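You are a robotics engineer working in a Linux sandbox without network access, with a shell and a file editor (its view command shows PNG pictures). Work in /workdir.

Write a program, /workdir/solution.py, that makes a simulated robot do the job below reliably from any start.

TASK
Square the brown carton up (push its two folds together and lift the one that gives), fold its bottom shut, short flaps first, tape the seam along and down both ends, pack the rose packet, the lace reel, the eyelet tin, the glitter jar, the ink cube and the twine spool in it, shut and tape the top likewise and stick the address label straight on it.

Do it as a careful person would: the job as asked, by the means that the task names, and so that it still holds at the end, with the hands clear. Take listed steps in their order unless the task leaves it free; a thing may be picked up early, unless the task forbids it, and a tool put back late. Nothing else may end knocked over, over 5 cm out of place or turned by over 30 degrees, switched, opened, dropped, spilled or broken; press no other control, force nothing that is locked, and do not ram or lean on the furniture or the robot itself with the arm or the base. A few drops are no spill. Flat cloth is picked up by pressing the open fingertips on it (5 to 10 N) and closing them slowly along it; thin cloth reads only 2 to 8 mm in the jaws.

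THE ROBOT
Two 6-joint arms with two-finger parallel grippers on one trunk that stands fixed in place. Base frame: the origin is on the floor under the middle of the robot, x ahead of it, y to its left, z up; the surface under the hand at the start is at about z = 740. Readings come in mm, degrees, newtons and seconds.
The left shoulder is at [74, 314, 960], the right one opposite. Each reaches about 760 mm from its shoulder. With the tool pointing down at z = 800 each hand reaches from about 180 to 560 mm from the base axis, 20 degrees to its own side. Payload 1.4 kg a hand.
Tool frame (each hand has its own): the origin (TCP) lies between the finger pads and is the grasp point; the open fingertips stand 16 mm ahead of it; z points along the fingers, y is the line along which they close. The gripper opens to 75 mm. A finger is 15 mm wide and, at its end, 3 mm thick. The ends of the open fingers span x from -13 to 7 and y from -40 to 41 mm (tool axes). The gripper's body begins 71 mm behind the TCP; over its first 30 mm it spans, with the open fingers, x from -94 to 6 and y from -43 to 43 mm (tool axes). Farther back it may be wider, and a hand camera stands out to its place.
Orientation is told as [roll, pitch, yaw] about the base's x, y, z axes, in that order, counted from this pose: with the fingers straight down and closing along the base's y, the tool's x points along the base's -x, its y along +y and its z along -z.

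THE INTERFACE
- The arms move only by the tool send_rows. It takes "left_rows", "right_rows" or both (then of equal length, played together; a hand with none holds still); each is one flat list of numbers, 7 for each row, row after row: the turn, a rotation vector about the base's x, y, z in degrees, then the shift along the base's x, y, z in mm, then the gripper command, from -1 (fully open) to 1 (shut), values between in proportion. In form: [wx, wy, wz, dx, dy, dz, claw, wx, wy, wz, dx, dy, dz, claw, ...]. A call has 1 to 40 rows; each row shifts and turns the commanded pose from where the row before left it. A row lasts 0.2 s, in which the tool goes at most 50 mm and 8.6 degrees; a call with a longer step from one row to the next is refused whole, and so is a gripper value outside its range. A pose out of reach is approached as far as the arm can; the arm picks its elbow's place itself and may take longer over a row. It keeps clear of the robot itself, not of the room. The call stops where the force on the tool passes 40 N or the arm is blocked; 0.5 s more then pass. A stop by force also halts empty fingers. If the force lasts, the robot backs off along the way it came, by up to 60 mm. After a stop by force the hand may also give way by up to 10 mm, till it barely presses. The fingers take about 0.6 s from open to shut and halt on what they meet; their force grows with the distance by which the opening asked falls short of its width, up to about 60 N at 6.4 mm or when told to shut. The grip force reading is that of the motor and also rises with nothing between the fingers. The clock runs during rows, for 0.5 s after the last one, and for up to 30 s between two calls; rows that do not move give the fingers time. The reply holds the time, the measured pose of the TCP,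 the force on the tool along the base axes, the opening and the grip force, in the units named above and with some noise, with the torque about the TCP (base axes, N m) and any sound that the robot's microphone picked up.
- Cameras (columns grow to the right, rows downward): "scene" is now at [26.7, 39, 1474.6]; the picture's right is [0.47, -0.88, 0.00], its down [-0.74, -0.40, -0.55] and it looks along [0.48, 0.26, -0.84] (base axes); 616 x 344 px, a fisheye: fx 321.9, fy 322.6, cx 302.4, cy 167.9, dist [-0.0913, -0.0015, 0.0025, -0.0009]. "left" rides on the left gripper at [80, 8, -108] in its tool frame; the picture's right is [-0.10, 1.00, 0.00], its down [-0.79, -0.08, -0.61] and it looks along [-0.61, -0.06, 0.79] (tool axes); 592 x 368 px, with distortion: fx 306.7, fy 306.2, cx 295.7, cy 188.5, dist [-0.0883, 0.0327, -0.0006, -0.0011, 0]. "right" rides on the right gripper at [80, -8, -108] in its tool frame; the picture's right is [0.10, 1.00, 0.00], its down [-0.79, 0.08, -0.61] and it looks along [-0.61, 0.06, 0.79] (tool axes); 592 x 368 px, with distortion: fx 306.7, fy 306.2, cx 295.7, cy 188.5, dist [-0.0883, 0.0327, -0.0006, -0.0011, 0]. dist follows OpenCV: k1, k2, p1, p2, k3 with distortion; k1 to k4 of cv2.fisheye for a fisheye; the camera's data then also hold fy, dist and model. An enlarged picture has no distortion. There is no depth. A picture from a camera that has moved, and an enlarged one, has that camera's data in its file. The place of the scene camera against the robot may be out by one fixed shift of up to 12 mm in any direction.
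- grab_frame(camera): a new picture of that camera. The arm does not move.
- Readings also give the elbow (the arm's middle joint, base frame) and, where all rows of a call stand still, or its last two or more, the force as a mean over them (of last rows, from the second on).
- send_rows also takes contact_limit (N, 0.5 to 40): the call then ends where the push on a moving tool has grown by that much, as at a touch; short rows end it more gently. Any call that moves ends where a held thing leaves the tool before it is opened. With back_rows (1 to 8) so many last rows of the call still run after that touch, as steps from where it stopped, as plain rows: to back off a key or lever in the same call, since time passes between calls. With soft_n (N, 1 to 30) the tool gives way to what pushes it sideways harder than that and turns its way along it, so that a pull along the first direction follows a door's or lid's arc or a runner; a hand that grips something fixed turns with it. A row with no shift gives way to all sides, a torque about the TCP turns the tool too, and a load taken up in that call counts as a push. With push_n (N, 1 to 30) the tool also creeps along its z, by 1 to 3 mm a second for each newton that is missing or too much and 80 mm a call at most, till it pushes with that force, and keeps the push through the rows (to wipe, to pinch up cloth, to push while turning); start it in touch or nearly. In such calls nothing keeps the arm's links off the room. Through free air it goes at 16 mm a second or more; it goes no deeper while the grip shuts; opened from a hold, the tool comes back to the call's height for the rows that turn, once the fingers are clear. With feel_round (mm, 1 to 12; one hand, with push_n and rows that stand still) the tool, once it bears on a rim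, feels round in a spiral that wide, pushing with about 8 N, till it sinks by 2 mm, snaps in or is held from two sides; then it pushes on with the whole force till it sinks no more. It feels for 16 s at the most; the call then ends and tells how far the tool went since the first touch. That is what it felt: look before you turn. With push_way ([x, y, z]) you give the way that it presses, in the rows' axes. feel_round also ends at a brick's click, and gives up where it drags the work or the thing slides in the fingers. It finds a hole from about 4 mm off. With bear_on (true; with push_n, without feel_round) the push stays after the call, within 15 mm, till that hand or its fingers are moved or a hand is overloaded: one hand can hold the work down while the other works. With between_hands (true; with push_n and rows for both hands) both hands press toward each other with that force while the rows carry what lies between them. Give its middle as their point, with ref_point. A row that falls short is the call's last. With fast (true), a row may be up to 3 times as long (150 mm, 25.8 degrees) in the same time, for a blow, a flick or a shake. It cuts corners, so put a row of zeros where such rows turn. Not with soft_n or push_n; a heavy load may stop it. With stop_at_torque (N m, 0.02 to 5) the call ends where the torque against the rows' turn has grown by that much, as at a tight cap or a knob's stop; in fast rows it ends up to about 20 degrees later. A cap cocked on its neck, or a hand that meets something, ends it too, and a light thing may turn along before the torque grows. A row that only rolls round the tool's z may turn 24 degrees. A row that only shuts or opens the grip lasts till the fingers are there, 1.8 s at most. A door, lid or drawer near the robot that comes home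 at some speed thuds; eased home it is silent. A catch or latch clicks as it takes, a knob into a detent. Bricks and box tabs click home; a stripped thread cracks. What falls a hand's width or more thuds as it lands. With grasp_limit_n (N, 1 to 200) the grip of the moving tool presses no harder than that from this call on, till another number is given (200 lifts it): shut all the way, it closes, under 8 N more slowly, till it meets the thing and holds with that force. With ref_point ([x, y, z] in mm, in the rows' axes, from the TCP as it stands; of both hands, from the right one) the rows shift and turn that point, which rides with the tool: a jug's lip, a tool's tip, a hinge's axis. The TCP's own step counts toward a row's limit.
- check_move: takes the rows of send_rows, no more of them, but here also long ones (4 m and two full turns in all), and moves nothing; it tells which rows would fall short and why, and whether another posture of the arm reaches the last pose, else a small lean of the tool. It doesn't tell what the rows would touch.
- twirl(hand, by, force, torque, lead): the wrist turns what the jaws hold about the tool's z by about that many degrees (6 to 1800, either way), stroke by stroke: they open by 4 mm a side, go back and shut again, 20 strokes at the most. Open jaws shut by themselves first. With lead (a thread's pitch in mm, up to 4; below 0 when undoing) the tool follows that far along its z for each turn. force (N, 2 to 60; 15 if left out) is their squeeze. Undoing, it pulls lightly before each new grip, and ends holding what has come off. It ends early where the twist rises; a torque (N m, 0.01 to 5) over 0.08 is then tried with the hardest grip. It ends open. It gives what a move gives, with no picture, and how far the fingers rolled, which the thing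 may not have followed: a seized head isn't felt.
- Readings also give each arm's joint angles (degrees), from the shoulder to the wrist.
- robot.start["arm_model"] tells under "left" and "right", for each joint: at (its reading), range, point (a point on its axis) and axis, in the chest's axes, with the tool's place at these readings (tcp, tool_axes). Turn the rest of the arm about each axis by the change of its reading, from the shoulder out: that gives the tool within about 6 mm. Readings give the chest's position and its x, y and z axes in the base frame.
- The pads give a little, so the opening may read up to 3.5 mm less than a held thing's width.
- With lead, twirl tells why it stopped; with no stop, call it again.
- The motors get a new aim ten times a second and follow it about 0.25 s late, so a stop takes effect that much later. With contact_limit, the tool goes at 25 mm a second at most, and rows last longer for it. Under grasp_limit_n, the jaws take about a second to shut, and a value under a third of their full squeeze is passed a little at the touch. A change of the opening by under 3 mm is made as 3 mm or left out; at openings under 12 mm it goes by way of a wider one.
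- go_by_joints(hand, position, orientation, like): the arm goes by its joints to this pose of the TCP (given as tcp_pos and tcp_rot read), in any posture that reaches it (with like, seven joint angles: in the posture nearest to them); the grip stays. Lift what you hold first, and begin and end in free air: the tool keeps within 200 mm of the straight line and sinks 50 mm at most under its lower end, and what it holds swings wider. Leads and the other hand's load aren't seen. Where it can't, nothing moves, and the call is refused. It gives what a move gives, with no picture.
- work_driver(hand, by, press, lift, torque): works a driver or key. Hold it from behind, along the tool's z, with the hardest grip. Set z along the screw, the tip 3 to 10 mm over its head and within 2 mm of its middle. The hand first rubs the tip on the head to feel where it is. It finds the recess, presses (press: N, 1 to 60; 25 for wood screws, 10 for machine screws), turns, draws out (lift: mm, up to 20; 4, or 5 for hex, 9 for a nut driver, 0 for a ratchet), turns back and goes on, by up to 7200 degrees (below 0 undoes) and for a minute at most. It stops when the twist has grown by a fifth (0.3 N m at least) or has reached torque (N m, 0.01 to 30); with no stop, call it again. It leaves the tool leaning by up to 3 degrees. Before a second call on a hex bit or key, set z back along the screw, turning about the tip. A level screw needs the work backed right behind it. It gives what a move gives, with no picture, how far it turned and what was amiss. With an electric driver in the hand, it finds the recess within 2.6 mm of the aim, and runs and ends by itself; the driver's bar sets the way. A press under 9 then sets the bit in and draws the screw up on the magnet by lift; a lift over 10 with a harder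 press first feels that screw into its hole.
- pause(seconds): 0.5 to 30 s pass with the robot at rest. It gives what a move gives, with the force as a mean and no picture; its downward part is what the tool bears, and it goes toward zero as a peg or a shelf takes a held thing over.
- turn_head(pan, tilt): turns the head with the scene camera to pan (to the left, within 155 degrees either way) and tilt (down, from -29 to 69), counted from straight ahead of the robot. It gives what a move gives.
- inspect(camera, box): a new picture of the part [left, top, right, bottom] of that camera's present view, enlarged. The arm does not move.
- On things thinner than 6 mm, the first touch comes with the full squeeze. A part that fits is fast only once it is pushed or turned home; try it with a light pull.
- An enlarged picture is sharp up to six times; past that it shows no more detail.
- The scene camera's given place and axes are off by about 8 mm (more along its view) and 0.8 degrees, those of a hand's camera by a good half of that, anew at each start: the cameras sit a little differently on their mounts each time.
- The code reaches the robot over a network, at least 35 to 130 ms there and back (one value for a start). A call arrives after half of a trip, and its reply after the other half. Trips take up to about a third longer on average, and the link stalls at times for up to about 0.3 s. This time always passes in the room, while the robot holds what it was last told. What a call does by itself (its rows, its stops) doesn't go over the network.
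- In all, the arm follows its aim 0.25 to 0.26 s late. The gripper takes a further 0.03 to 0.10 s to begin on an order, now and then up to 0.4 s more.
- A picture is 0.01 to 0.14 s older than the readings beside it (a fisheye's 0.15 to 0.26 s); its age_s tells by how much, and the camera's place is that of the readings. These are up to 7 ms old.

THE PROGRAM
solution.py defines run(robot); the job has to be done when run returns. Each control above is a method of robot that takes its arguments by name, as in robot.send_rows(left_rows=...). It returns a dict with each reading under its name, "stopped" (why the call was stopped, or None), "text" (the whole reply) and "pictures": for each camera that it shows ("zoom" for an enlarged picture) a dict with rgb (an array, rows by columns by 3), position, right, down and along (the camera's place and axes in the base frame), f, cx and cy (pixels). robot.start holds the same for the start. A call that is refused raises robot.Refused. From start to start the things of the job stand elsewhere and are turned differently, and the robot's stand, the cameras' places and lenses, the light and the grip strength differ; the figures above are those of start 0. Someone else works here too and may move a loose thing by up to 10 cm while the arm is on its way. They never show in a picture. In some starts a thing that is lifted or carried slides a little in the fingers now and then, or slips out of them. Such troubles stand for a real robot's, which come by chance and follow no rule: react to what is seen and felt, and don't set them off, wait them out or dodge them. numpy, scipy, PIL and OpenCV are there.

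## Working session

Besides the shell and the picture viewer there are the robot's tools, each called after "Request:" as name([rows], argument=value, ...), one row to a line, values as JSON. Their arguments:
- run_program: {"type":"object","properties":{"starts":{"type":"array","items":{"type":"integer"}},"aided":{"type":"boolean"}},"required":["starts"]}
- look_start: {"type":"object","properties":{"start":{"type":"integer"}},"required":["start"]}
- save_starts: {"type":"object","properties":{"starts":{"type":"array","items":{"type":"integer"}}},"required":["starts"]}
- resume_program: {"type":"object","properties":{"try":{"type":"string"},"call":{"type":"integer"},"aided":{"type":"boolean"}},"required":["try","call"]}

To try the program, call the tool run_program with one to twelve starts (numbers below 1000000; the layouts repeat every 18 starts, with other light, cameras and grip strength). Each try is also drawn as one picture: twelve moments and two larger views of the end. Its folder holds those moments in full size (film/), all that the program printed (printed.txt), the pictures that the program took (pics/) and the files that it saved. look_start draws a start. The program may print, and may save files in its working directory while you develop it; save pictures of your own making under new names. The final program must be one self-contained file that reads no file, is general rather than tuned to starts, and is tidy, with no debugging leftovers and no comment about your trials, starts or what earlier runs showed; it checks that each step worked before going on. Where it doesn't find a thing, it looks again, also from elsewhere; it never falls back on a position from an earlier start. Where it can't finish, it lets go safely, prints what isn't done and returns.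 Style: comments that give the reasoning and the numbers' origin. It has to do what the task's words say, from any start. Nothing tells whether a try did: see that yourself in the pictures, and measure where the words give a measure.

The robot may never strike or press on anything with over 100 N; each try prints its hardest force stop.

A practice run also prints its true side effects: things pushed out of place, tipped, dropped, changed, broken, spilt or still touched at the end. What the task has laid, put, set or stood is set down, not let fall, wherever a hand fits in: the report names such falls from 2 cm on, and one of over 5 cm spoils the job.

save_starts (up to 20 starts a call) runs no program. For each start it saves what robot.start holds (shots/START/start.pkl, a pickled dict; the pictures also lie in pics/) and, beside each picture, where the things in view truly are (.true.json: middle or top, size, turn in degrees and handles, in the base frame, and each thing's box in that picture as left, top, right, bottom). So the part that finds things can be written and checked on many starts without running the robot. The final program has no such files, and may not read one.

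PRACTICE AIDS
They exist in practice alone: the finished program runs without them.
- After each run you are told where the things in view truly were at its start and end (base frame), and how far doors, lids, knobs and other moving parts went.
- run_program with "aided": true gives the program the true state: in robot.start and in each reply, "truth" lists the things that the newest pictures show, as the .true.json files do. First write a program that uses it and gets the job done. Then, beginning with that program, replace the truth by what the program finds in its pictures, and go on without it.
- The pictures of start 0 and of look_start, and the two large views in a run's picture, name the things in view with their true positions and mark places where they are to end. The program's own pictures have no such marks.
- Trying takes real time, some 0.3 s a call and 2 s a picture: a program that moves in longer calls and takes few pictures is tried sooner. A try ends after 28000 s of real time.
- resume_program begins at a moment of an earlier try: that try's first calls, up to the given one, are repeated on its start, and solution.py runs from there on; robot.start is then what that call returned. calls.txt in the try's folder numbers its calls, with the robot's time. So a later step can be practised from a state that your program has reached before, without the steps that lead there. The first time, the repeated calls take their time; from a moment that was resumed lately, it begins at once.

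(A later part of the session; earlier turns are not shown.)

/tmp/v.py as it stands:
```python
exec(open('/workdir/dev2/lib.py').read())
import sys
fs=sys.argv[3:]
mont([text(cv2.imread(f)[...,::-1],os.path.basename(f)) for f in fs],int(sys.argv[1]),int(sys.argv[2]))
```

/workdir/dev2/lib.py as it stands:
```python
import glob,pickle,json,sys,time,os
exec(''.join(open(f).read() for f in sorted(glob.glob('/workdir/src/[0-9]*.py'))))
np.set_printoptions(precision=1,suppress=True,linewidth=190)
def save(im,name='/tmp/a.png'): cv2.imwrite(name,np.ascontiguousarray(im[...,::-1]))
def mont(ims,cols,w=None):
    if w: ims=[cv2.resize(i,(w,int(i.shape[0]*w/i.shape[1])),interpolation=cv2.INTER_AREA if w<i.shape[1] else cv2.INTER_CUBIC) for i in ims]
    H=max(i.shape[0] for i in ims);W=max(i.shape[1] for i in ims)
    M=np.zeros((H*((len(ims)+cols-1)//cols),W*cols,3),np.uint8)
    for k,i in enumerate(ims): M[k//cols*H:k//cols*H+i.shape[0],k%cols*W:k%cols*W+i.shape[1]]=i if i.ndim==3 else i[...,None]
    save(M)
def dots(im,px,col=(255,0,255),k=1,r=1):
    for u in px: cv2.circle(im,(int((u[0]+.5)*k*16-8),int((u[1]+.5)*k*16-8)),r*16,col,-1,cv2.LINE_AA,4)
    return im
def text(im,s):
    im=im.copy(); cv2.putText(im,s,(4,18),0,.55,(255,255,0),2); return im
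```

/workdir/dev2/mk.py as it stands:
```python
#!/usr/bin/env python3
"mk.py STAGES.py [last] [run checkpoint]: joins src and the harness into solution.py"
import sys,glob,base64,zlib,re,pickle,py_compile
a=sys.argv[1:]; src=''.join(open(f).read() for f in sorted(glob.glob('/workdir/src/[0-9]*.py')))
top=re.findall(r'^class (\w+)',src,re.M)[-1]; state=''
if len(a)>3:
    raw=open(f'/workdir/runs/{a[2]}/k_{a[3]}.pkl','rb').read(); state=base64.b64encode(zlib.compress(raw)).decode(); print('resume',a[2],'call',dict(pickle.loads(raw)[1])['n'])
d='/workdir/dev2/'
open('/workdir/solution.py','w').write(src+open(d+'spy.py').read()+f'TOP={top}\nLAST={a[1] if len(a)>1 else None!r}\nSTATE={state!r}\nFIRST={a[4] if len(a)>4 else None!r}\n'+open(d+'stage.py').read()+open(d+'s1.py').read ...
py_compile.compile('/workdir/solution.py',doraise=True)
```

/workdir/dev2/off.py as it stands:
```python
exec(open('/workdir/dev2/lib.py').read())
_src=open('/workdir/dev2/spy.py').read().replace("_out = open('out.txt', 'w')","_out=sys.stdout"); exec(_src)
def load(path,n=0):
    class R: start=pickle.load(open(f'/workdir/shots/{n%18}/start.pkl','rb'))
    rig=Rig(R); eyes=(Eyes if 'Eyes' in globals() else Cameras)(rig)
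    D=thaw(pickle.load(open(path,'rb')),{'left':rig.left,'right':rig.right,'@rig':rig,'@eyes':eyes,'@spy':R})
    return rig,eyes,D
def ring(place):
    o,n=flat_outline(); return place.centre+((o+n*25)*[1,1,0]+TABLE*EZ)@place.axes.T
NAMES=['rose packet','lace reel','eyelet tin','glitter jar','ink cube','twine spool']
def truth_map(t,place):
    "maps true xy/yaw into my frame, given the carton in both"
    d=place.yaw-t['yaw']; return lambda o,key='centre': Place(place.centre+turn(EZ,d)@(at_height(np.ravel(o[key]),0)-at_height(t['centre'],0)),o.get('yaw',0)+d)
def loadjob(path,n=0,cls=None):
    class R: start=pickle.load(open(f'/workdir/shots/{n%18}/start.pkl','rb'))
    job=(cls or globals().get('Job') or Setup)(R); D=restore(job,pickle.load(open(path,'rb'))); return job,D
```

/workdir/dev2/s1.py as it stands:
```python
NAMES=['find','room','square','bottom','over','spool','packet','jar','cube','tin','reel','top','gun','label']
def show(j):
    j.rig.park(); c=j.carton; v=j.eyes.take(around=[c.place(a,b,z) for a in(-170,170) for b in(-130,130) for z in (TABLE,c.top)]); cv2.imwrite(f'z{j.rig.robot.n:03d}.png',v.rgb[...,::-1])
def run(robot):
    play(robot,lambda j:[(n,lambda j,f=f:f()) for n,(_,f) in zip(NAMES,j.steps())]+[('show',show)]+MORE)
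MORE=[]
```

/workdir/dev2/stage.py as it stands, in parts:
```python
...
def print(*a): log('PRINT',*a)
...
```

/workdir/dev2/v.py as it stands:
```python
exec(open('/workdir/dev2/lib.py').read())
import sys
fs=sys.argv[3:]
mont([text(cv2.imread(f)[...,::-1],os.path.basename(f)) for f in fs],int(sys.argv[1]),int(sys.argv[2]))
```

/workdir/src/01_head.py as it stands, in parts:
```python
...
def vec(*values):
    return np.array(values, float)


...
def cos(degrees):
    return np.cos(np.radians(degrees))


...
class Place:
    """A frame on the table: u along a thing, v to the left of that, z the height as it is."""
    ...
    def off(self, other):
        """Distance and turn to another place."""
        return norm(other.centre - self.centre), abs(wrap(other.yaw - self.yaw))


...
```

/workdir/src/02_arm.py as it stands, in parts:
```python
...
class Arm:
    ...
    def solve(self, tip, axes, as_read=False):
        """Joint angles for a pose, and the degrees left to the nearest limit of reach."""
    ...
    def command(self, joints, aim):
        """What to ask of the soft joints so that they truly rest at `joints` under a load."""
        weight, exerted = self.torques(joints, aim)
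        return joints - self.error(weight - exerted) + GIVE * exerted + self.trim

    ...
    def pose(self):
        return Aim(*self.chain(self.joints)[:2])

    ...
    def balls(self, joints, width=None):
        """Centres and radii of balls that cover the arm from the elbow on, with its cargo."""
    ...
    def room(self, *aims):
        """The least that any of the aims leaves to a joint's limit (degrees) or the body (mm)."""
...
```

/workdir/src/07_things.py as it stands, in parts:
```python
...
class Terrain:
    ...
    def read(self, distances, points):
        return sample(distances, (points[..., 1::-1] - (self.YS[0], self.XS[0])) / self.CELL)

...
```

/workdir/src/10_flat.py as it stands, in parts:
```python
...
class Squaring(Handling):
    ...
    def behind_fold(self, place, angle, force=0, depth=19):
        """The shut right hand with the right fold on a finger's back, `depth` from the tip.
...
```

```bash
cd /workdir; cat src/14_label.py
```

```text
# ------------------------------------------------------------------------------ the label

class Labelling(Packing):
    """Sticks the label where the instruction card shows it: lengthwise, midway along one flap."""

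    def take_label(self):
        """Pinches the 22 mm that jut out of the feeder, and peels the rest off."""
        rig, arm = self.rig, self.right
        self.look_for(self.label)
        feeder = self.feeder()
        aim = Aim(feeder(-45, 0, TABLE + self.label.height), leaning(feeder.u, 65, -feeder.v))
        rig.travel(arm, aim.shifted(12 * EZ - 50 * feeder.u), 30)
        rig.move(arm, aim.shifted(-20 * feeder.u))
        rig.settle(arm)
        rig.move(arm, aim, step=5)
        rig.settle(arm, within=1.2)
        rig.grip(arm, 0, PINCH)
        self.mark("label")
        rig.move(arm, aim.shifted(15 * EZ), aim.shifted(50 * EZ - 10 * feeder.u), step=4)
        rig.move(arm, aim.shifted(130 * EZ - 70 * feeder.u))
        arm.take(vec((0, 0, 35, 42), (0, 20, 80, 45)))
        rig.obstacles[self.label.name] = []
        if arm.width < 0.2:
            arm.release()
            raise Trouble("the fingers missed the label")

    def lay_label(self):
        """The drooping far edge sticks first; the hand then swings down round it and slips out."""
        rig, arm, place = self.rig, self.right, self.seam()

        def at(u, above):
            return Aim(place(u, -43, self.carton.top + above), leaning(place.u, 62, -place.v))

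        rig.travel(arm, at(-15, 125))
        rig.move(arm, at(-15, 85))
        rig.settle(arm)
        rig.move(arm, at(-19, 64), at(-29, 45), at(-37, 25), at(-42, 9), step=3)
        arm.jaws = 12
        arm.release()
        rig.move(arm, at(-42, 14), rest=5)
        rig.move(arm, at(-55, 13), at(-75, 14), step=3)
        rig.move(arm, at(-110, 70))

    def label_on_carton(self):
        place, top = self.see_carton().place, self.carton.top
        view = self.eyes.take(around=[place(u, v, top) for u in (-140, 140) for v in (-110, 110)])
        return self.eyes.find(view, self.label, place.centre, 80, base=top - self.label.height)

    def stick_label(self):
        rig, arm = self.rig, self.right
        if not self.label_on_carton():
            if not len(arm.cargo) or arm.width < 0.2:
                self.take_label()
            self.lay_label()
        found = self.label_on_carton()
        if not found:
            raise Trouble("the label is not on the carton")
        place = Place(found.centre, wrap(found.yaw, 180))
        # Dabs, for wiping would drag the carton along.
        dabs = [self.pressing(place, (u, 0, self.carton.top), 0, 15) for u in np.linspace(46, -46, 5)]
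        rig.travel(arm, dabs[0].shifted(60 * EZ), 44)
        for aim in dabs:
            rig.move(arm, aim.shifted(8 * EZ))
            rig.bear(arm, aim, -10 * EZ)
            self.mark("dab")
            rig.lift_off(arm, 10 * EZ)
        rig.shift(arm, 50 * EZ)
        askew = abs(wrap(place.yaw - self.carton.place.yaw, 180))
        if askew > 5:
            print(f"The label sits {askew:.0f} degrees askew.")
```

```bash
cd /workdir/dev2 && ./mk.py s1.py
```

```text
(no output)
```

Request:
run_program(starts=[58,47], aided=true)

```text
start 58: the program ran to its end; ended at 861 s after 397 calls; force stops 0; side effects: none; picture: runs/092_start58/film.png
truly, at the start (base frame, mm): brown carton middle [413.0, -99.0, 742.0], turned -98.0 degrees; rose packet middle [594.0, -120.0, 757.0], turned -95.0 degrees; brown carton inside top [369.0, -94.0, 828.0], turned -98.0 degrees; lace reel middle [300.0, 111.0, 753.0], turned -5.0 degrees; eyelet tin middle [248.0, 195.0, 753.0], turned 177.0 degrees; glitter jar middle [523.0, 183.0, 759.0], turned -97.0 degrees; ink cube middle [386.0, 158.0, 752.0], turned -32.0 degrees; twine spool middle [528.0, 278.0, 759.0], turned 117.0 degrees; address label middle [626.0, -309.0, 815.0], turned -55.0 degrees; brown carton back bottom flap middle [298.0, -255.0, 752.0], turned to 0.0 degrees (shut 90.0, open 0.0); brown carton back wall middle [391.0, -268.0, 752.0], turned to 178.0 degrees (shut 90.0, open 0.0); brown carton front bottom flap middle [320.0, -87.0, 742.0], turned to 0.0 degrees (shut 90.0, open 0.0); brown carton left bottom flap middle [329.0, -53.0, 749.0], turned to 0.0 degrees (shut 90.0, open 0.0); brown carton left wall middle [418.0, -65.0, 749.0], turned to 2.0 degrees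 (shut 90.0, open 0.0); brown carton back top flap middle [484.0, -280.0, 752.0], turned to 0.0 degrees (shut 90.0, open 0.0); brown carton front top flap middle [506.0, -112.0, 742.0], turned to 0.0 degrees (shut 90.0, open 0.0)
truly, at the end (base frame, mm): brown carton middle [372.0, -134.0, 876.0], turned -2.0 degrees; rose packet middle [330.0, 240.0, 757.0], turned -113.0 degrees; brown carton inside top [375.0, -48.0, 921.0], turned -2.0 degrees; lace reel middle [306.0, 151.0, 753.0], turned -33.0 degrees; eyelet tin middle [248.0, 195.0, 753.0], turned 177.0 degrees; glitter jar middle [523.0, 183.0, 759.0], turned -97.0 degrees; ink cube middle [452.0, 246.0, 752.0], turned -8.0 degrees; twine spool middle [528.0, 278.0, 759.0], turned 117.0 degrees; address label middle [626.0, -309.0, 815.0], turned -55.0 degrees; second stapler arm middle [416.0, 385.0, 781.0], turned to -0.0 degrees (shut 0.0, open 9.0); red tape gun middle [331.0, -353.0, 769.0], turned 64.0 degrees; stapler middle [415.0, 385.0, 756.0], turned -5.0 degrees; parcel tape roll middle [435.0, -690.0, 764.0], turned -90.0 degrees
truly, parts that move: brown carton back bottom flap turns from 90 (shut) to 0 (open) degrees: 0 at the start, -12.9 to 90.4 on the way, 53.5 at the end; brown carton back wall turns from 90 (shut) to 0 (open) degrees: 178 at the start, 45 to 178 on the way, 92 at the end; brown carton front bottom flap turns from 90 (shut) to 0 (open) degrees: 0 at the start, -0.1 to 90.4 on the way, 53.5 at the end; brown carton left bottom flap turns from 90 (shut) to 0 (open) degrees: 0 at the start, -0.1 to 157.8 on the way, 95.9 at the end; brown carton left wall turns from 90 (shut) to 0 (open) degrees: 2 at the start, 2 to 135 on the way, 88 at the end; brown carton back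 top flap turns from 90 (shut) to 0 (open) degrees: 0 at the start, 0 to 0.2 on the way, 0.2 at the end; brown carton front top flap turns from 90 (shut) to 0 (open) degrees: 0 at the start, -0.5 to 1.9 on the way, 1.2 at the end; second stapler arm turns from 0 (shut) to 9 (open) degrees: -0 at the start, -0 to -0 on the way, -0 at the end

start 47: the program ran to its end; ended at 460 s after 245 calls; force stops 0; side effects: none; picture: runs/092_start47/film.png
truly, at the start (base frame, mm): brown carton middle [443.0, 57.0, 742.0], turned -103.0 degrees; rose packet middle [652.0, 161.0, 757.0], turned 89.0 degrees; brown carton inside top [399.0, 66.0, 828.0], turned -103.0 degrees; lace reel middle [484.0, 319.0, 753.0], turned 60.0 degrees; eyelet tin middle [329.0, 282.0, 753.0], turned -167.0 degrees; glitter jar middle [486.0, 235.0, 759.0], turned 110.0 degrees; ink cube middle [664.0, 12.0, 752.0], turned 163.0 degrees; twine spool middle [613.0, 270.0, 759.0], turned -22.0 degrees; address label middle [748.0, -164.0, 815.0], turned -88.0 degrees; brown carton back bottom flap middle [314.0, -89.0, 752.0], turned to 0.0 degrees (shut 90.0, open 0.0); brown carton back wall middle [406.0, -109.0, 752.0], turned to 178.0 degrees (shut 90.0, open 0.0); brown carton left bottom flap middle [363.0, 110.0, 749.0], turned to 0.0 degrees (shut 90.0, open 0.0); brown carton front bottom flap middle [351.0, 77.0, 742.0], turned to 0.0 degrees (shut 90.0, open 0.0); brown carton back top flap middle [498.0, -130.0, 752.0], turned to 0.0 degrees (shut 90.0, open 0.0); brown carton left wall middle [450.0, 91.0, 749.0], turned to 2.0 degrees (shut 90.0, open 0.0); brown carton front top flap middle [534.0, 36.0, 742.0], turned to 0.0 degrees (shut 90.0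, open 0.0)
truly, at the end (base frame, mm): brown carton middle [424.0, 194.0, 759.0], turned -97.0 degrees; rose packet middle [373.0, 408.0, 757.0], turned -134.0 degrees; brown carton inside top [378.0, 187.0, 845.0], turned -97.0 degrees; lace reel middle [551.0, 362.0, 753.0], turned 4.0 degrees; eyelet tin middle [329.0, 282.0, 753.0], turned -167.0 degrees; glitter jar middle [314.0, 465.0, 759.0], turned 152.0 degrees; ink cube middle [468.0, 413.0, 752.0], turned -166.0 degrees; twine spool middle [613.0, 270.0, 759.0], turned -22.0 degrees; address label middle [748.0, -164.0, 815.0], turned -88.0 degrees; brown carton back wall middle [402.0, 27.0, 790.0], turned to 162.6 degrees (shut 90.0, open 0.0); brown carton back bottom flap middle [309.0, 39.0, 790.0], turned to 0.2 degrees (shut 90.0, open 0.0); brown carton back top flap middle [495.0, 15.0, 790.0], turned to 0.0 degrees (shut 90.0, open 0.0); brown carton right bottom flap middle [309.0, 4.0, 756.0], turned to 0.7 degrees (shut 90.0, open 0.0); brown carton front bottom flap middle [330.0, 206.0, 760.0], turned to 1.2 degrees (shut 90.0, open 0.0); brown carton left wall middle [428.0, 228.0, 794.0], turned to 17.4 degrees (shut 90.0, open 0.0); brown carton front top flap middle [517.0, 182.0, 760.0], turned to 0.7 degrees (shut 90.0, open 0.0)
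truly, parts that move: brown carton back bottom flap turns from 90 (shut) to 0 (open) degrees: 0 at the start, 0 to 0.4 on the way, 0.2 at the end; brown carton back wall turns from 90 (shut) to 0 (open) degrees: 178 at the start, 98.2 to 178 on the way, 162.6 at the end; brown carton left bottom flap turns from 90 (shut) to 0 (open) degrees: 0 at the start, -0.9 to 0 on the way, -0.9 at the end; brown carton front bottom flap turns from 90 (shut) to 0 (open) degrees: 0 at the start, 0 to 1.3 on the way, 1.2 at the end; brown carton back top flap turns from 90 (shut) to 0 (open) degrees: 0 at the start, 0 to 0.1 on the way, 0 at the end; brown carton left wall turns from 90 (shut) to 0 (open) degrees: 2 at the start, 2 to 81.8 on the way, 17.4 at the end; brown carton front top flap turns from 90 (shut) to 0 (open) degrees: 0 at the start, 0 to 0.7 on the way, 0.7 at the end; second stapler arm turns from 0 (shut) to 9 (open) degrees: -0 at the start, -0 to -0 on the way, -0 at the end
```

```bash
cd /workdir; dev2/lg 092_start58 220; echo ======; dev2/lg 092_start47 220
```

```text
 ok calibrate 69 t131
 ok survey 78 t136
== find call 78 t136
  pick rose packet right 40 True 52.9 score 0.66 85
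  put [337. 248.]
  pick lace reel right 15 True 53.0 score 0.76 97
  put [313. 160.]
  pick ink cube right 30 False 70.2 score 0.43 112
  pick ink cube left 0 True 49.6 score 0.40 119
  put [457. 256.]
  flat [428.7 -89.2] -96.2 [413.0, -99.0, 742.0]
  drag [428.7 -89.2] -96.2 [417. -30.] -90.0 (((110.0, -70, 753.0), np.float64(146.5399833199395), 40), 8)
  flat [429.9 -32.7] -94.3 [416.0, -43.0, 742.0]
  drag [429.9 -32.7] -94.3 [417. -30.] -90.0 (((110.0, -70, 753.0), np.float64(148.62775821361112), 40), 8)
  flat [422.7 -30.9] -91.9 [409.0, -41.0, 742.0]
 ok make_room 151 t301
== room call 151 t301
  flat [422.7 -30.9] -91.9 [409.0, -41.0, 742.0]
  @ pinned 168 t330 [412.0, -42.0, 742.0] -94.0 0 | l [-0.7 -2.4  0.8] F[ 0.  0. 13.] w74.0 | r [-0.4 -1.4  1.1] F[ 0. -0. -1.] w75.0
  @ primed 173 t340 [412.0, -39.0, 742.0] -93.0 0 lw=13.8 | l [-1.2 -1.   0.6] F[ 0.  1. 13.] w74.0 | r [ 1.  -2.8 -2.9] F[-2. -1.  0.] w75.0
  @ stop 182 t358 [411.0, -35.0, 749.0] -93.0 4 lw=4.6 | l [ 0.4 -0.8  1.4] F[ 2.  0. 10.] w0.0 | r [ 0.2 -2.  -2.5] F[-2.  1. -1.] w75.0
  @ bent 215 t410 [408.0, -110.0, 749.0] -94.0 3 rw=124.7 lw=124.7 | l [ 2.5  1.1 -2.2] F[-4.  2.  2.] w0.0 | r [-2.5  4.7 -1.9] F[-5. -3.  0.] w0.0
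  @ alone 219 t417 [407.0, -111.0, 742.0] -94.0 0 rw=125.3 lw=125.3 | l [-0.9  1.5 -0.4] F[-0. -0. -1.] w0.0 | r [-1.9 -0.5 -2.6] F[-1. -3.  1.] w0.0
  @ held 222 t432 [407.0, -107.0, 742.0] -94.0 0 rw=135 | l [-0.5  1.6 -0.1] F[1. 0. 0.] w0.0 | r [ -3.2 -10.    0.7] F[-1. -3.  5.] w0.0
  @ freed 225 t439 [407.0, -100.0, 742.0] -94.0 0 lw=94.1 | l [-0.5  1.6  0. ] F[1. 0. 0.] w0.0 | r [ 0.3  1.9 -1.6] F[ 0. -1. -2.] w0.0
  see 229 [422.5 -90.8] -92.8 corner 94.1 [0.2 0.7] [1.  0.3]  score 1.00 off 22 1
  @ pinched 236 t465 [408.0, -101.0, 742.0] -94.0 0 bbf=-12.9 rw=93.6 lw=93.6 | l [ 2.7 -3.3 12. ] F[ 1. -1.  1.] w3.2
  see 242 [401.  -38.5] -90.9 corner 89.2 [0.5 0.3] [0.  3.2]  score 0.95 off 9 1
 ok erect 243 t483
== square call 243 t483
  see 244 [401.5 -38.7] -90.7 corner 89.1 [0.5 0.3] [0.  3.6]  score 0.95 off 1 0
 ok bring 245 t483
  see 246 [401.3 -38.8] -90.7 corner 89.1 [0.5 0.3] [0.  3.5]  score 0.95 off 0 0
  @ shorts 252 t516 [299.0, -44.0, 876.0] -92.0 90 rbf=158.1 lbf=157.8 rw=88.9 lw=88.9 | l [ 2.  -2.9  0.9] F[ 0. -2.  1.] w0.0 | r [1.7 0.9 1.5] F[-1.  1.  2.] w0.0
 ok fold_shorts 254 t520
  see 257 [401.7 -40.4] -90.6 corner 88.9 [92.  91.9] [-1.7  3.6]  score 0.93 off 2 0
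  see 268 [393.1 -45.3] -0.1 corner 87.9 [92.1 92. ] [0.3 0.8]  score 0.88 off 2 0
 ok bring 269 t562
  look over 272 lag [-1.5 -1.   1.1] w 75.0 [435.0, -522.0, 769.0] [[342.0, -541.0, 769.0]] 1.0 0
  still tape gun True score 0.69 off 2 0
  see 291 [393.2 -45.6] -0.1 corner 88.0 [93.  92.1] [0.6 0.6]  score 0.66 off 0 0
  @ longs 296 t623 [374.0, -142.0, 876.0] -2.0 90 bbf=90.4 fbf=90.4 rbf=96.2 lbf=96 rw=87.7 lw=87.7 | l [-0.6  4.6 -2. ] F[-3.  3. 10.] w0.0 | r [-0.9 -5.1 -2. ] F[-0. -3. 11.] w0.0
  see 302 [394.8 -46.8] -0.2 corner 87.2 [93.  92.1] [50.7 52.1]  score 0.86 off 2 0
  @ longs 306 t650 [374.0, -141.0, 876.0] -2.0 90 bbf=90.4 rbf=96.2 lbf=96 fbf=51.4 rw=87.7 lw=87.7 | l [-1.   1.8 -1.6] F[-3.  2.  8.] w0.0
  @ longs 309 t658 [374.0, -142.0, 876.0] -2.0 90 bbf=90.4 fbf=90.4 rbf=96.2 lbf=96 rw=87.7 lw=87.7 | l [-0.7  1.6 -1.6] F[-2.  1.  7.] w0.0 | r [ 0.3 -0.5 -1.9] F[-5. -1.  6.] w0.0
  @ astride 313 t669 [374.0, -142.0, 876.0] -2.0 90 fbf=90.4 lbf=96 lw=87.7 bbf=90.4 rbf=96.2 rw=87.7 | l [ 2.9 -6.5  1.8] F[-0.  0. 10.] w75.0 | r [ 0.4 -0.6 -1.6] F[-1.  0.  7.] w0.0
  look over 317 lag [-1.8 -0.4  1.3] w 74.3 [332.0, -355.0, 769.0] [[306.0, -446.0, 769.0]] 63.0 0
  still tape gun True score 0.74 off 2 0
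   ! stopped 327 stopped in row 6 (right hand): the held thing left the tool; the commanded pose is now the measured 
PRINT At 693 s: the right arm was stopped on its way.
 line 2211, in tape_shut  line 2258, in tape_seam  line 565, in travel
  @ trouble 328 t693 [377.0, -147.0, 876.0] -2.0 90 lbf=96 lw=87.8 fbf=85.8 bbf=86.5 rbf=96.2 | l [  8.6 -12.4   8.9] F[-1.  1.  5.] w75.0 | r [0. 0. 0.] F[-1.  0.  0.] w0.0
  look over 345 lag [ 1.  -2.   1.1] w 75.0 [371.0, -354.0, 769.0] [[391.0, -447.0, 769.0]] 92.0 0
  still tape gun True score 0.71 off 7 0
  see 361 [414.7 -81.2] -8.5 corner 87.3 [93.  92.1] [52.8 52.1]  score 0.78 off 40 8
  drag [414.7 -81.2] -8.5 [395. -45.] 0.0 (((0, 5, 929.25), -35, 35), 12)
  see 379 [380.3 -15.8] 4.1 corner 87.3 [93.  92.2] [52.8 54.1]  score 0.77 off 33 4
  @ longs 383 t822 [368.0, -112.0, 876.0] 3.0 90 fbf=90.4 rbf=96.1 lbf=95.9 bbf=53.5 rw=87.7 lw=87.7 | l [ 17.9 -18.8  16.1] F[-0.  0.  0.] w75.0 | r [ 0.3 -0.8 -1.7] F[ 3. -1.  8.] w0.0
  @ longs 386 t830 [368.0, -112.0, 876.0] 3.0 90 fbf=90.4 bbf=81 rbf=96.1 lbf=95.9 rw=87.7 lw=87.7 | l [ 21.  -15.5  11.5] F[-2.  0.  2.] w0.0 | r [ 0.5 -0.7 -1.6] F[ 1. -0.  7.] w0.0
  @ astride 390 t841 [367.0, -112.0, 876.0] 3.0 90 fbf=90.4 lbf=95.9 bbf=83.3 rbf=96.1 lw=87.7 rw=87.7 | l [ 12.7 -16.4  12.8] F[ 1. -2.  4.] w74.6 | r [ 0.4 -0.6 -1.6] F[0. 0. 8.] w0.0
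PRINT At 841 s: the long flaps do not go down.
 line 2208, in tape_shut  line 2054, in hold_shut
  @ trouble 391 t841 [367.0, -112.0, 876.0] 3.0 90 fbf=90.4 lbf=95.9 bbf=83.3 rbf=96.1 lw=87.7 rw=87.7 | l [ 12.7 -16.4  12.8] F[ 1. -2.  4.] w74.6 | r [ 0.4 -0.6 -1.6] F[0. 0. 8.] w0.0
  File "solution.py", line 2584, in shut_and_tape
  File "solution.py", line 2702, in attempt
  File "solution.py", line 1268, in attempt
  File "solution.py", line 2208, in tape_shut
  File "solution.py", line 2054, in hold_shut
<run_path>.Trouble: the long flaps do not go down
  @ fail 397 t861 [372.0, -134.0, 876.0] -2.0 90 | l [ 14.9 -16.7  17.3] F[ 0. -1. -0.] w74.6
== fail call 397 t861
real 990
======
 ok calibrate 69 t123
 ok survey 77 t123
== find call 77 t123
  pick ink cube left 45 True 49.8 score 0.47 83
  put [457. 416.]
  pick rose packet left 35 False 74.9 score 0.76 97
  pick rose packet left 35 False 74.9 score 0.76 106
  pick rose packet left 40 True 52.4 score 0.68 112
  put [361. 408.]
  pick glitter jar left 0 True 44.1 score 0.78 123
  put [305. 464.]
  pick lace reel left 0 True 53.2 score 0.75 137
  put [545. 368.]
  flat [439.9  61.4] -101.5 [443.0, 57.0, 742.0]
  drag [439.9  61.4] -101.5 [414. 100.] -90.0 (((110.0, -70, 753.0), np.float64(141.7721543781007), 40), 8)
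  flat [429.9  96.2] -95.2 [433.0, 91.0, 742.0]
  drag [429.9  96.2] -95.2 [414. 100.] -90.0 (((110.0, -70, 753.0), np.float64(140.30909466298436), 40), 8)
  flat [423.4  99.7] -92.4 [427.0, 95.0, 742.0]
 ok make_room 170 t340
== room call 170 t340
  flat [423.4  99.7] -92.4 [427.0, 95.0, 742.0]
  @ pinned 189 t371 [430.0, 94.0, 742.0] -94.0 0 | l [ 1.3 -2.6  1.2] F[-0. -2. 15.] w73.3 | r [ 1.   0.  -0.1] F[1. 0. 2.] w74.9
  @ primed 195 t382 [429.0, 101.0, 742.0] -92.0 0 rw=8 lw=8 | l [0.7 0.1 1.1] F[-1.  0. 14.] w73.3 | r [ 2.5 -9.3 -8.3] F[-0. -5.  1.] w74.9
  @ stop 207 t401 [429.0, 100.0, 742.0] -91.0 0 | l [0.8 0.7 0.6] F[1. 0. 8.] w0.0 | r [-1.9 -1.1 -3. ] F[ 1. -0. -1.] w74.9
   ! stopped 235 stopped in row 5 (right hand): the arm was blocked (hand on something outside); the commanded pose i
PRINT At 448 s: a move was cut short (stopped in row 5 (right hand): the arm was blocked (hand on something outside); the commanded pose is now the measured one).
 line 1946, in erect  line 1860, in square_up  line 1831, in over_bend  line 2670, in follow  line 429, in follow
  @ trouble 236 t448 [427.0, 102.0, 743.0] -94.0 1 lw=77.3 rw=77.3 | l [0. 0. 0.] F[0. 3. 4.] w0.0 | r [0. 0. 0.] F[ 3. -1. 10.] w0.0
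   ! 239 right hand out of reach, approached as far as the arm can: row 1 (row 1: joint 4 at its end (1 is at the shoulder); short by 33.0 mm and 6.0 degrees)
   ! 240 right hand out of reach, approached as far as the arm can: row 1 (row 1: joint 4 at its end (1 is at the shoulder); short by 38.0 mm and 4.0 degrees)
   ! 241 right hand out of reach, approached as far as the arm can: row 1 (row 1: joint 4 at its end (1 is at the shoulder); short by 37.0 mm and 4.0 degrees)
PRINT At 458 s: the right arm was stopped on its way.
 line 1943, in erect  line 2692, in see_carton  line 1872, in see_carton  line 572, in park  line 565, in travel
  @ trouble 242 t458 [424.0, 194.0, 759.0] -97.0 8 rw=17.4 lw=17.4 | r [0. 0. 0.] F[-2. -1.  0.] w0.0
   ! 243 right hand out of reach, approached as far as the arm can: row 1 (row 1: joint 4 at its end (1 is at the shoulder); short by 37.0 mm and 4.0 degrees)
   ! 244 right hand out of reach, approached as far as the arm can: row 1 (row 1: joint 4 at its end (1 is at the shoulder); short by 35.0 mm and 4.0 degrees)
  File "solution.py", line 1943, in erect
  File "solution.py", line 2692, in see_carton
  File "solution.py", line 1872, in see_carton
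  File "solution.py", line 572, in park
  File "solution.py", line 565, in travel
<run_path>.Trouble: the right arm was stopped on its way
  @ fail 245 t460 [424.0, 194.0, 759.0] -97.0 8 rw=17.4 lw=17.4 | r [0. 0. 0.] F[-1. -2.  1.] w0.0
== fail call 245 t460
real 499
```

```bash
cd /workdir; grep -n "^ *23[0-9]\|^ *24[0-5]" runs/092_start47/calls.txt | cut -c1-260; grep -n "^ *32[0-9]\|^ *33[0-5]" runs/092_start58/calls.txt | cut -c1-260; cat dev2/spy.py; python3 dev2/v.py 2 760 runs/092_start47/m236_trouble.png runs/092_start47/m242_trouble.png runs/092_start58/m328_trouble.png runs/092_start58/m313_astride.png
```

```text
230:230 440.3 s grab_frame
231:231 443.0 s send_rows
232:232 443.1 s grab_frame
233:233 444.5 s send_rows
234:234 445.9 s send_rows
235:235 448.0 s send_rows
236:236 448.1 s grab_frame
237:237 452.4 s send_rows
238:238 456.0 s send_rows
239:239 456.8 s send_rows
240:240 457.6 s send_rows
241:241 458.4 s send_rows
242:242 458.5 s grab_frame
243:243 459.4 s send_rows
244:244 460.3 s send_rows
245:245 460.4 s grab_frame
320:320 681.2 s send_rows
321:321 682.0 s send_rows
322:322 682.9 s send_rows
323:323 683.7 s send_rows
324:324 685.3 s send_rows
325:325 687.4 s send_rows
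326:326 690.2 s send_rows
327:327 692.8 s send_rows
328:328 693.0 s grab_frame
329:329 696.2 s send_rows
330:330 700.9 s send_rows
331:331 706.8 s send_rows
332:332 709.4 s send_rows
333:333 710.9 s send_rows
334:334 712.3 s send_rows
335:335 712.5 s inspect


# ---- dev harness
import pickle, builtins, time, base64, traceback, json
np.set_printoptions(precision=1, suppress=True, linewidth=200)
_out = open('out.txt', 'w')
def log(*a): builtins.print(*a, file=_out, flush=True)
class Spy:
    def __init__(s, robot, n=0):
        s.robot, s.n, s.start, s.Refused = robot, n, robot.start, robot.Refused
        s.truth, s.clock, s.now = {}, robot.start.get('clock', 0), {}; s.note(robot.start)
    def note(s, r):
        if r.get('truth'):
            s.now = {t['name']: t for t in r['truth']}; s.truth.update(s.now)
        s.clock = r.get('clock', s.clock)
        for l in r.get('text', '').split('\n'):
            if 'out of reach' in l: log('   !', s.n, l[:160])
        if r.get('stopped'): log('   ! stopped', s.n, str(r['stopped'])[:100])
    def __getattr__(s, name):
        f = getattr(s.robot, name)
        def call(**k):
            s.n += 1; r = f(**k); s.note(r); return r
        return call
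def freeze(o):
    if isinstance(o, Spy): return ('@spy',)
    if isinstance(o, Arm): return ('@arm', o.name)
    if isinstance(o, Rig): return ('@rig',)
    if type(o).__name__ in ('Cameras', 'Eyes', 'TrueEyes'): return ('@eyes',)
    if isinstance(o, functools.partial): return None
    if isinstance(o, dict): return ('@dict', [(freeze(k), freeze(v)) for k, v in o.items()])
    if isinstance(o, (list, tuple)): return ('@list' if isinstance(o, list) else '@tuple', [freeze(v) for v in o])
    if hasattr(o, '__dict__') and type(o).__name__ in globals(): return ('@obj', type(o).__name__, freeze(vars(o)))
    return o
def thaw(o, refs):
    if not isinstance(o, tuple): return o
    if o[0] == '@dict': return {thaw(k, refs): thaw(v, refs) for k, v in o[1]}
    if o[0] == '@list': return [thaw(v, refs) for v in o[1]]
    if o[0] == '@tuple': return tuple(thaw(v, refs) for v in o[1])
    if o[0] == '@obj':
        x = object.__new__(globals()[o[1]]); vars(x).update(thaw(o[2], refs)); return x
    return refs[o[-1]]
def restore(job, frozen):
    rig=job.rig; D=thaw(frozen,{'left':rig.left,'right':rig.right,'@rig':rig,'@eyes':job.eyes,'@spy':rig.robot})
    fresh={t.name:t for t in things_of_the_job()}
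    for t in D['job']['items']+[D['job']['gun'],D['job']['label']]: p=t.place; vars(t).update(vars(fresh[t.name])); t.place=p
    vars(job).update(D['job']); vars(rig).update(D['rig']); vars(job.eyes).update(D['eyes'])
    for a,v in zip(rig.arms,D['arms']): vars(a).update(v)
    return D
```

View /tmp/a.png

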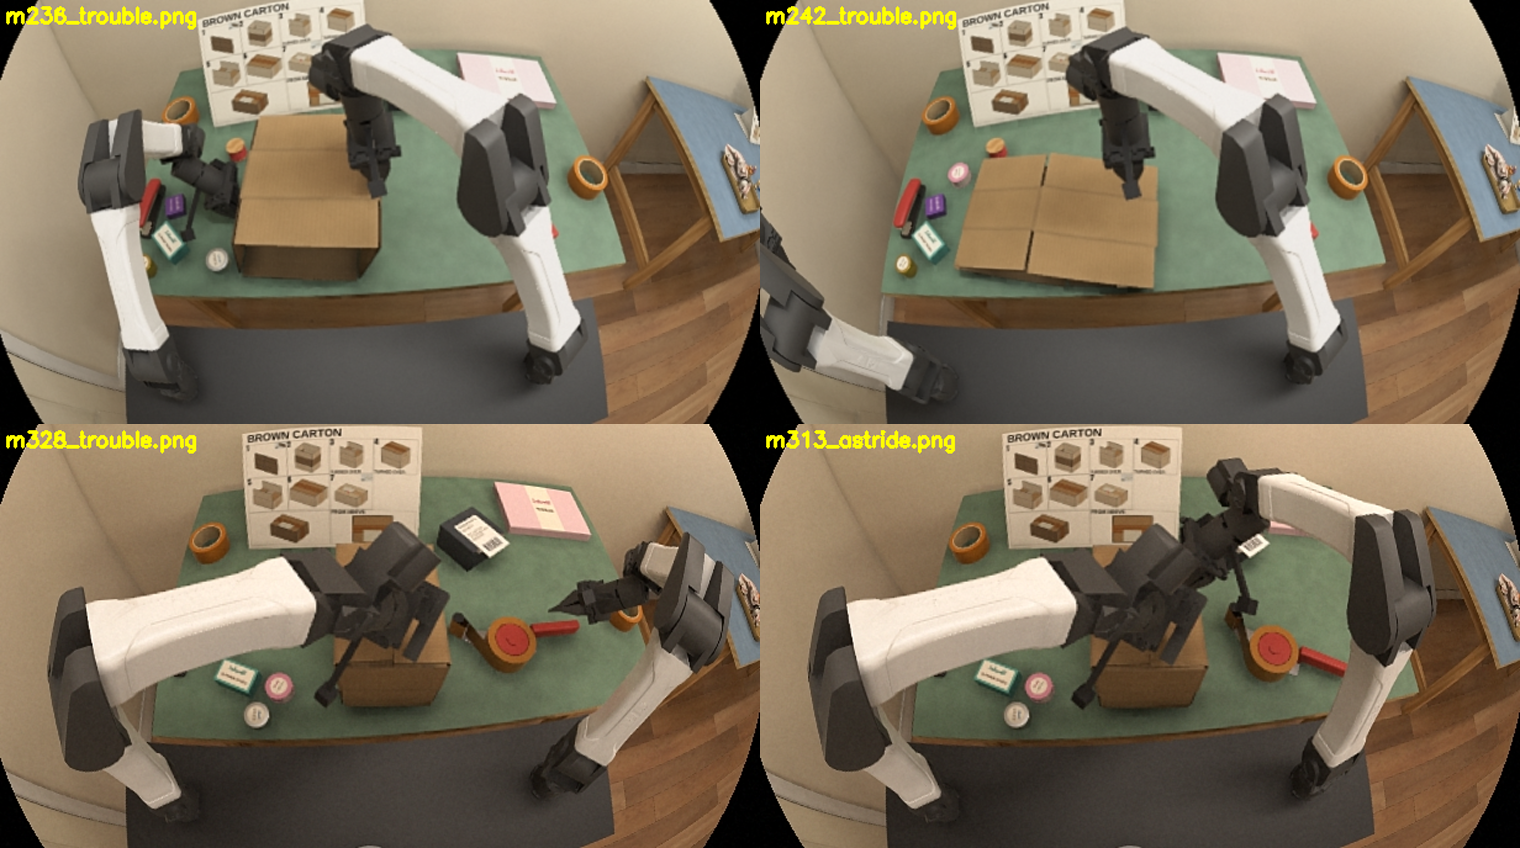

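```bash
cd /workdir; grep "@ push\|@ stop" runs/092_start47/out.txt | cut -c1-200; grep "@ push" runs/092_start58/out.txt | tail -5| cut -c1-200; cat > dev2/k1.py <<'E'
exec(open('/workdir/dev2/off.py').read())
job,D=loadjob('runs/092_start47/k_room.pkl',47,Job); r=job.right
print(job.carton.place.centre,job.carton.place.yaw,job.flat_place.centre,job.rig.terrain.near_edge)
for y in (100,60,40,-30):
  place=Place(vec(423,y,0),-92); print('y',y)
  for ang in (48,62,76,84,92,101,110,119):
    sl=max(83*max(cos(ang)/cos(119),0),0); p=Place(place(sl,0,0),place.yaw)
    a=job.behind_fold(p,ang,5,depth=(ang-40)/2 if ang>80 else 19); q,m=r.solve(a.tip,a.axes); c,rad=r.balls(q,0)
    print(ang,a.tip,q,'%.0f %.0f'%(m,r.room(a)),r.command(q,a),'max x %.0f'%(c[:,0]+rad).max())
job,D=loadjob('runs/092_start47/k_fail.pkl',47,Job); r=job.right; print(r.reading,r.pose.tip,r.told[0])
E
python3 dev2/k1.py; python3 -c "
import pickle;s=pickle.load(open('/workdir/shots/0/start.pkl','rb'));print([(j['at'],j['range']) for j in s['arm_model']['right']['joints']] if 'joints' in s['arm_model']['right'] else s['arm_model']['right'])"
```

```text
  @ stop 207 t401 [429.0, 100.0, 742.0] -91.0 0 | l [0.8 0.7 0.6] F[1. 0. 8.] w0.0 | r [-1.9 -1.1 -3. ] F[ 1. -0. -1.] w74.9
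  @ push 210 t406 [429.0, 100.0, 742.0] -91.0 0 | l [0.7 0.1 0.6] F[-2.  1.  7.] w0.0 | r [-1.5  1.6  1.7] F[-1. -1.  2.] w74.9
  @ push 213 t417 [429.0, 100.0, 742.0] -91.0 0 | l [ 0.4 -0.2  0.7] F[-2.  1.  8.] w0.0 | r [-1.2 -0.9 -1.6] F[ 0. -0. -2.] w74.9
  @ push 218 t427 [430.0, 101.0, 742.0] -92.0 0 | l [0.7 0.3 0.5] F[-1.  2.  8.] w0.0 | r [-0.9  5.3  2.2] F[-1. -0.  1.] w0.0
  @ push 220 t429 [430.0, 101.0, 742.0] -92.0 0 | l [0.7 0.3 0.5] F[-1.  2.  8.] w0.0 | r [-1.6  1.1  0.9] F[-2. -4.  2.] w0.0
  @ push 222 t430 [429.0, 102.0, 745.0] -92.0 2 | l [0.6 0.5 0.4] F[-2.  4.  8.] w0.0 | r [-3.  -1.4 -2. ] F[ 0. -5. -2.] w0.0
  @ push 224 t432 [429.0, 102.0, 752.0] -92.0 5 | l [0.7 0.5 0.4] F[-1.  3.  8.] w0.0 | r [-3.8 -5.2 -2.9] F[-1. -7. -2.] w0.0
  @ push 226 t435 [428.0, 103.0, 757.0] -93.0 7 lw=6.4 rw=6.4 | l [0.7 0.5 0.3] F[-2.  3.  8.] w0.0 | r [ -7.4 -15.   -3.8] F[-2. -9.  1.] w0.0
  @ push 228 t438 [428.0, 101.0, 742.0] -93.0 0 lw=38.1 rw=38.1 | l [0.7 0.5 0.3] F[-1.  3.  8.] w0.0 | r [ -7.  -12.7  -0.9] F[ -1. -10.   3.] w0.0
  @ push 230 t440 [428.0, 101.0, 742.0] -93.0 0 lw=51.7 rw=51.7 | l [0.7 0.6 0.3] F[-1.  3.  7.] w0.0 | r [ -9.  -18.3   2.5] F[ -2. -11.   8.] w0.0
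  @ push 232 t443 [428.0, 100.0, 742.0] -93.0 0 lw=65.5 rw=65.5 | l [1.  0.7 0.6] F[5. 4. 7.] w0.0 | r [-10.3 -21.5   7.9] F[ -1. -10.  13.] w0.0
  @ push 201 t392 [413.0, -29.0, 742.0] -93.0 0 lw=19.3 | l [ 1.4  5.5 -3.6] F[0. 2. 5.] w0.0 | r [-0.9 -1.7 -1.9] F[-1. -7. -0.] w0.0
  @ push 203 t394 [412.0, -29.0, 742.0] -93.0 0 lw=31.1 | l [ 1.4  5.6 -3.6] F[1. 3. 5.] w0.0 | r [-1.8 -4.1 -1.8] F[-2. -6.  1.] w0.0
  @ push 205 t397 [412.0, -30.0, 742.0] -93.0 0 lw=44.7 | l [ 1.4  5.7 -3.6] F[1. 2. 4.] w0.0 | r [-2.6 -6.8 -1.3] F[ 0. -8.  4.] w0.0
  @ push 207 t400 [412.0, -30.0, 742.0] -93.0 0 lw=59.7 | l [ 1.5  5.8 -3.6] F[1. 2. 5.] w0.0 | r [-4.1 -7.1  1.9] F[-1. -7.  8.] w0.0
  @ push 209 t403 [413.0, -31.0, 743.0] -93.0 1 lw=81 | l [ 1.4  5.8 -3.6] F[1. 4. 4.] w0.0 | r [-0.5 10.4  0.3] F[-3. -4.  1.] w0.0
[423.4  99.7   0. ] -92.41327219216319 [414. 100.   0.] 252.0
y 100
48 [ 389.6 -140.   849.7] [19.1 31.1 93.1 53.5 81.2 21.4] 34 34 [18.  31.2 92.2 53.6 77.8 23.3] max x 538
62 [ 390.7 -107.3  874. ] [25.2 34.  82.3 62.6 85.4 27.3] 25 25 [24.  34.1 81.4 62.4 82.3 29.2] max x 537
76 [392.1 -69.7 889.5] [31.2 40.5 67.9 72.4 89.4 33.2] 16 16 [30.  40.6 67.1 72.  86.4 35.1] max x 536
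84 [392.8 -48.2 891.1] [34.3 46.1 57.9 78.5 91.6 36.4] 10 10 [33.2 46.2 57.1 77.9 88.9 38.3] max x 535
92 [393.3 -33.2 888.7] [36.7 52.  48.2 84.2 93.8 38.8] 4 4 [35.5 52.  47.4 83.6 91.2 40.7] max x 534
101 [393.2 -36.8 882.3] [37.3 54.4 45.5 86.6 96.2 39.6] 1 1 [36.2 54.5 44.7 86.1 93.7 41.5] max x 533
110 [393.1 -40.9 872.3] [38.  57.1 43.3 88.4 98.8 40.5] -0 -0 [36.8 57.2 42.6 87.8 96.4 42.4] max x 533
119 [392.9 -45.4 858.7] [ 38.5  59.8  42.1  89.4 101.3  41.5] -1 -1 [37.3 59.9 41.3 88.8 99.  43.4] max x 532
y 60
48 [ 389.6 -180.   849.7] [13.5 29.  96.3 53.2 81.  15.7] 35 34 [12.4 29.2 95.5 53.6 77.5 17.6] max x 541
62 [ 390.7 -147.3  874. ] [20.  30.7 87.5 61.1 85.4 22.1] 27 27 [18.8 30.9 86.7 61.1 82.  24. ] max x 540
76 [ 392.1 -109.7  889.5] [26.5 35.6 76.  69.3 89.4 28.5] 19 19 [25.3 35.8 75.2 69.1 86.3 30.4] max x 538
84 [392.8 -88.2 891.1] [30.  40.  68.5 73.9 91.8 32. ] 14 14 [28.9 40.1 67.7 73.6 88.9 33.9] max x 537
92 [393.3 -73.2 888.7] [32.6 44.3 61.8 78.  94.1 34.7] 10 10 [31.5 44.5 61.  77.6 91.3 36.6] max x 537
101 [393.2 -76.8 882.3] [33.3 46.3 60.2 79.6 96.7 35.6] 8 8 [32.2 46.4 59.4 79.1 94.1 37.5] max x 536
110 [393.1 -80.9 872.3] [34.  48.4 59.2 80.6 99.3 36.6] 7 7 [32.8 48.5 58.4 80.1 96.9 38.5] max x 536
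119 [392.9 -85.4 858.7] [ 34.7  50.7  58.8  80.8 102.   37.6] 7 7 [33.5 50.9 58.1 80.4 99.6 39.5] max x 535
y 40
48 [ 389.6 -200.   849.7] [10.6 28.3 97.4 53.3 80.9 12.7] 35 34 [ 9.4 28.5 96.6 53.8 77.3 14.7] max x 541
62 [ 390.7 -167.3  874. ] [17.2 29.4 89.5 60.6 85.3 19.3] 27 27 [16.1 29.6 88.7 60.8 81.9 21.2] max x 541
76 [ 392.1 -129.7  889.5] [24.  33.6 79.2 68.1 89.5 26. ] 20 20 [22.9 33.7 78.4 68.  86.3 27.9] max x 540
84 [ 392.8 -108.2  891.1] [27.7 37.5 72.7 72.2 91.9 29.7] 16 16 [26.5 37.6 71.8 71.9 88.9 31.6] max x 539
92 [393.3 -93.2 888.7] [30.4 41.3 66.9 75.7 94.2 32.5] 12 12 [29.3 41.5 66.1 75.3 91.4 34.4] max x 538
101 [393.2 -96.8 882.3] [31.2 43.1 65.7 77.  96.9 33.4] 11 11 [30.  43.3 64.9 76.6 94.2 35.4] max x 538
110 [ 393.1 -100.9  872.3] [31.9 45.1 65.  77.7 99.6 34.5] 10 10 [30.7 45.3 64.2 77.3 97.1 36.4] max x 537
119 [ 392.9 -105.4  858.7] [ 32.6  47.4  64.9  77.7 102.4  35.5] 10 10 [31.4 47.5 64.1 77.4 99.9 37.4] max x 537
y -30
48 [ 389.6 -270.   849.7] [-0.  27.5 98.8 54.5 80.9  2. ] 33 32 [-1.2 27.6 98.  55.7 77.2  3.9] max x 543
62 [ 390.7 -237.3  874. ] [ 7.1 26.5 94.  59.9 85.3  9.1] 28 27 [ 5.9 26.7 93.2 60.6 81.7 11. ] max x 544
76 [ 392.1 -199.7  889.5] [14.6 28.3 87.4 65.3 89.6 16.6] 23 22 [13.5 28.5 86.6 65.6 86.2 18.5] max x 544
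84 [ 392.8 -178.2  891.1] [18.8 30.8 83.4 67.9 92.2 20.8] 20 20 [17.6 30.9 82.6 68.  89.  22.7] max x 543
92 [ 393.3 -163.2  888.7] [22.  33.4 80.  69.9 94.8 24.1] 18 18 [20.8 33.6 79.2 69.9 91.7 26. ] max x 543
101 [ 393.2 -166.8  882.3] [22.8 34.8 79.6 70.4 97.6 25.1] 18 18 [21.6 34.9 78.8 70.3 94.7 27. ] max x 542
110 [ 393.1 -170.9  872.3] [ 23.7  36.5  79.7  70.2 100.7  26.2] 18 18 [22.5 36.6 78.9 70.2 97.9 28.1] max x 542
119 [ 392.9 -175.4  858.7] [ 24.4  38.4  80.3  69.4 103.6  27.3] 19 19 [ 23.3  38.6  79.5  69.3 101.   29.2] max x 542
[36.4 50.3 47.2 89.1 94.4 39.2] [381.6 -37.3 903.4] [383.2 -43.4 919.9]
{'at': [44.49, 17.96, 0.0, 88.61, 73.23, 89.98, 44.42], 'range': [[-148.0, 173.0], [-88.0, 118.0], [0.0, 0.0], [2.0, 175.0], [-88.0, 88.0], [2.0, 178.0], [-118.0, 118.0]], 'point': [[60.0, -300.0, -40.9], [74.3, -286.0, 0.0], [74.3, -286.0, 0.0], [132.3, -228.9, 251.1], [312.0, -52.4, 238.8], [340.4, -24.5, 164.9], [312.3, -52.1, 129.5]], 'axis': [[0.0, 0.0, 1.0], [-0.7008, 0.7134, 0.0], [0.0, 0.0, 0.0], [-0.7008, 0.7134, 0.0], [-0.7008, 0.7134, 0.0], [-0.7134, -0.7008, -0.0033], [0.0021, 0.0026, -1.0]], 'slides': [False, False, False, False, False, False, False], 'tcp': [268.6, -51.8, -1.6], 'tool_axes': [[-1.0, -0.0012, -0.0021], [-0.0012, 1.0, 0.0026], [0.0021, 0.0026, -1.0]]}
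```

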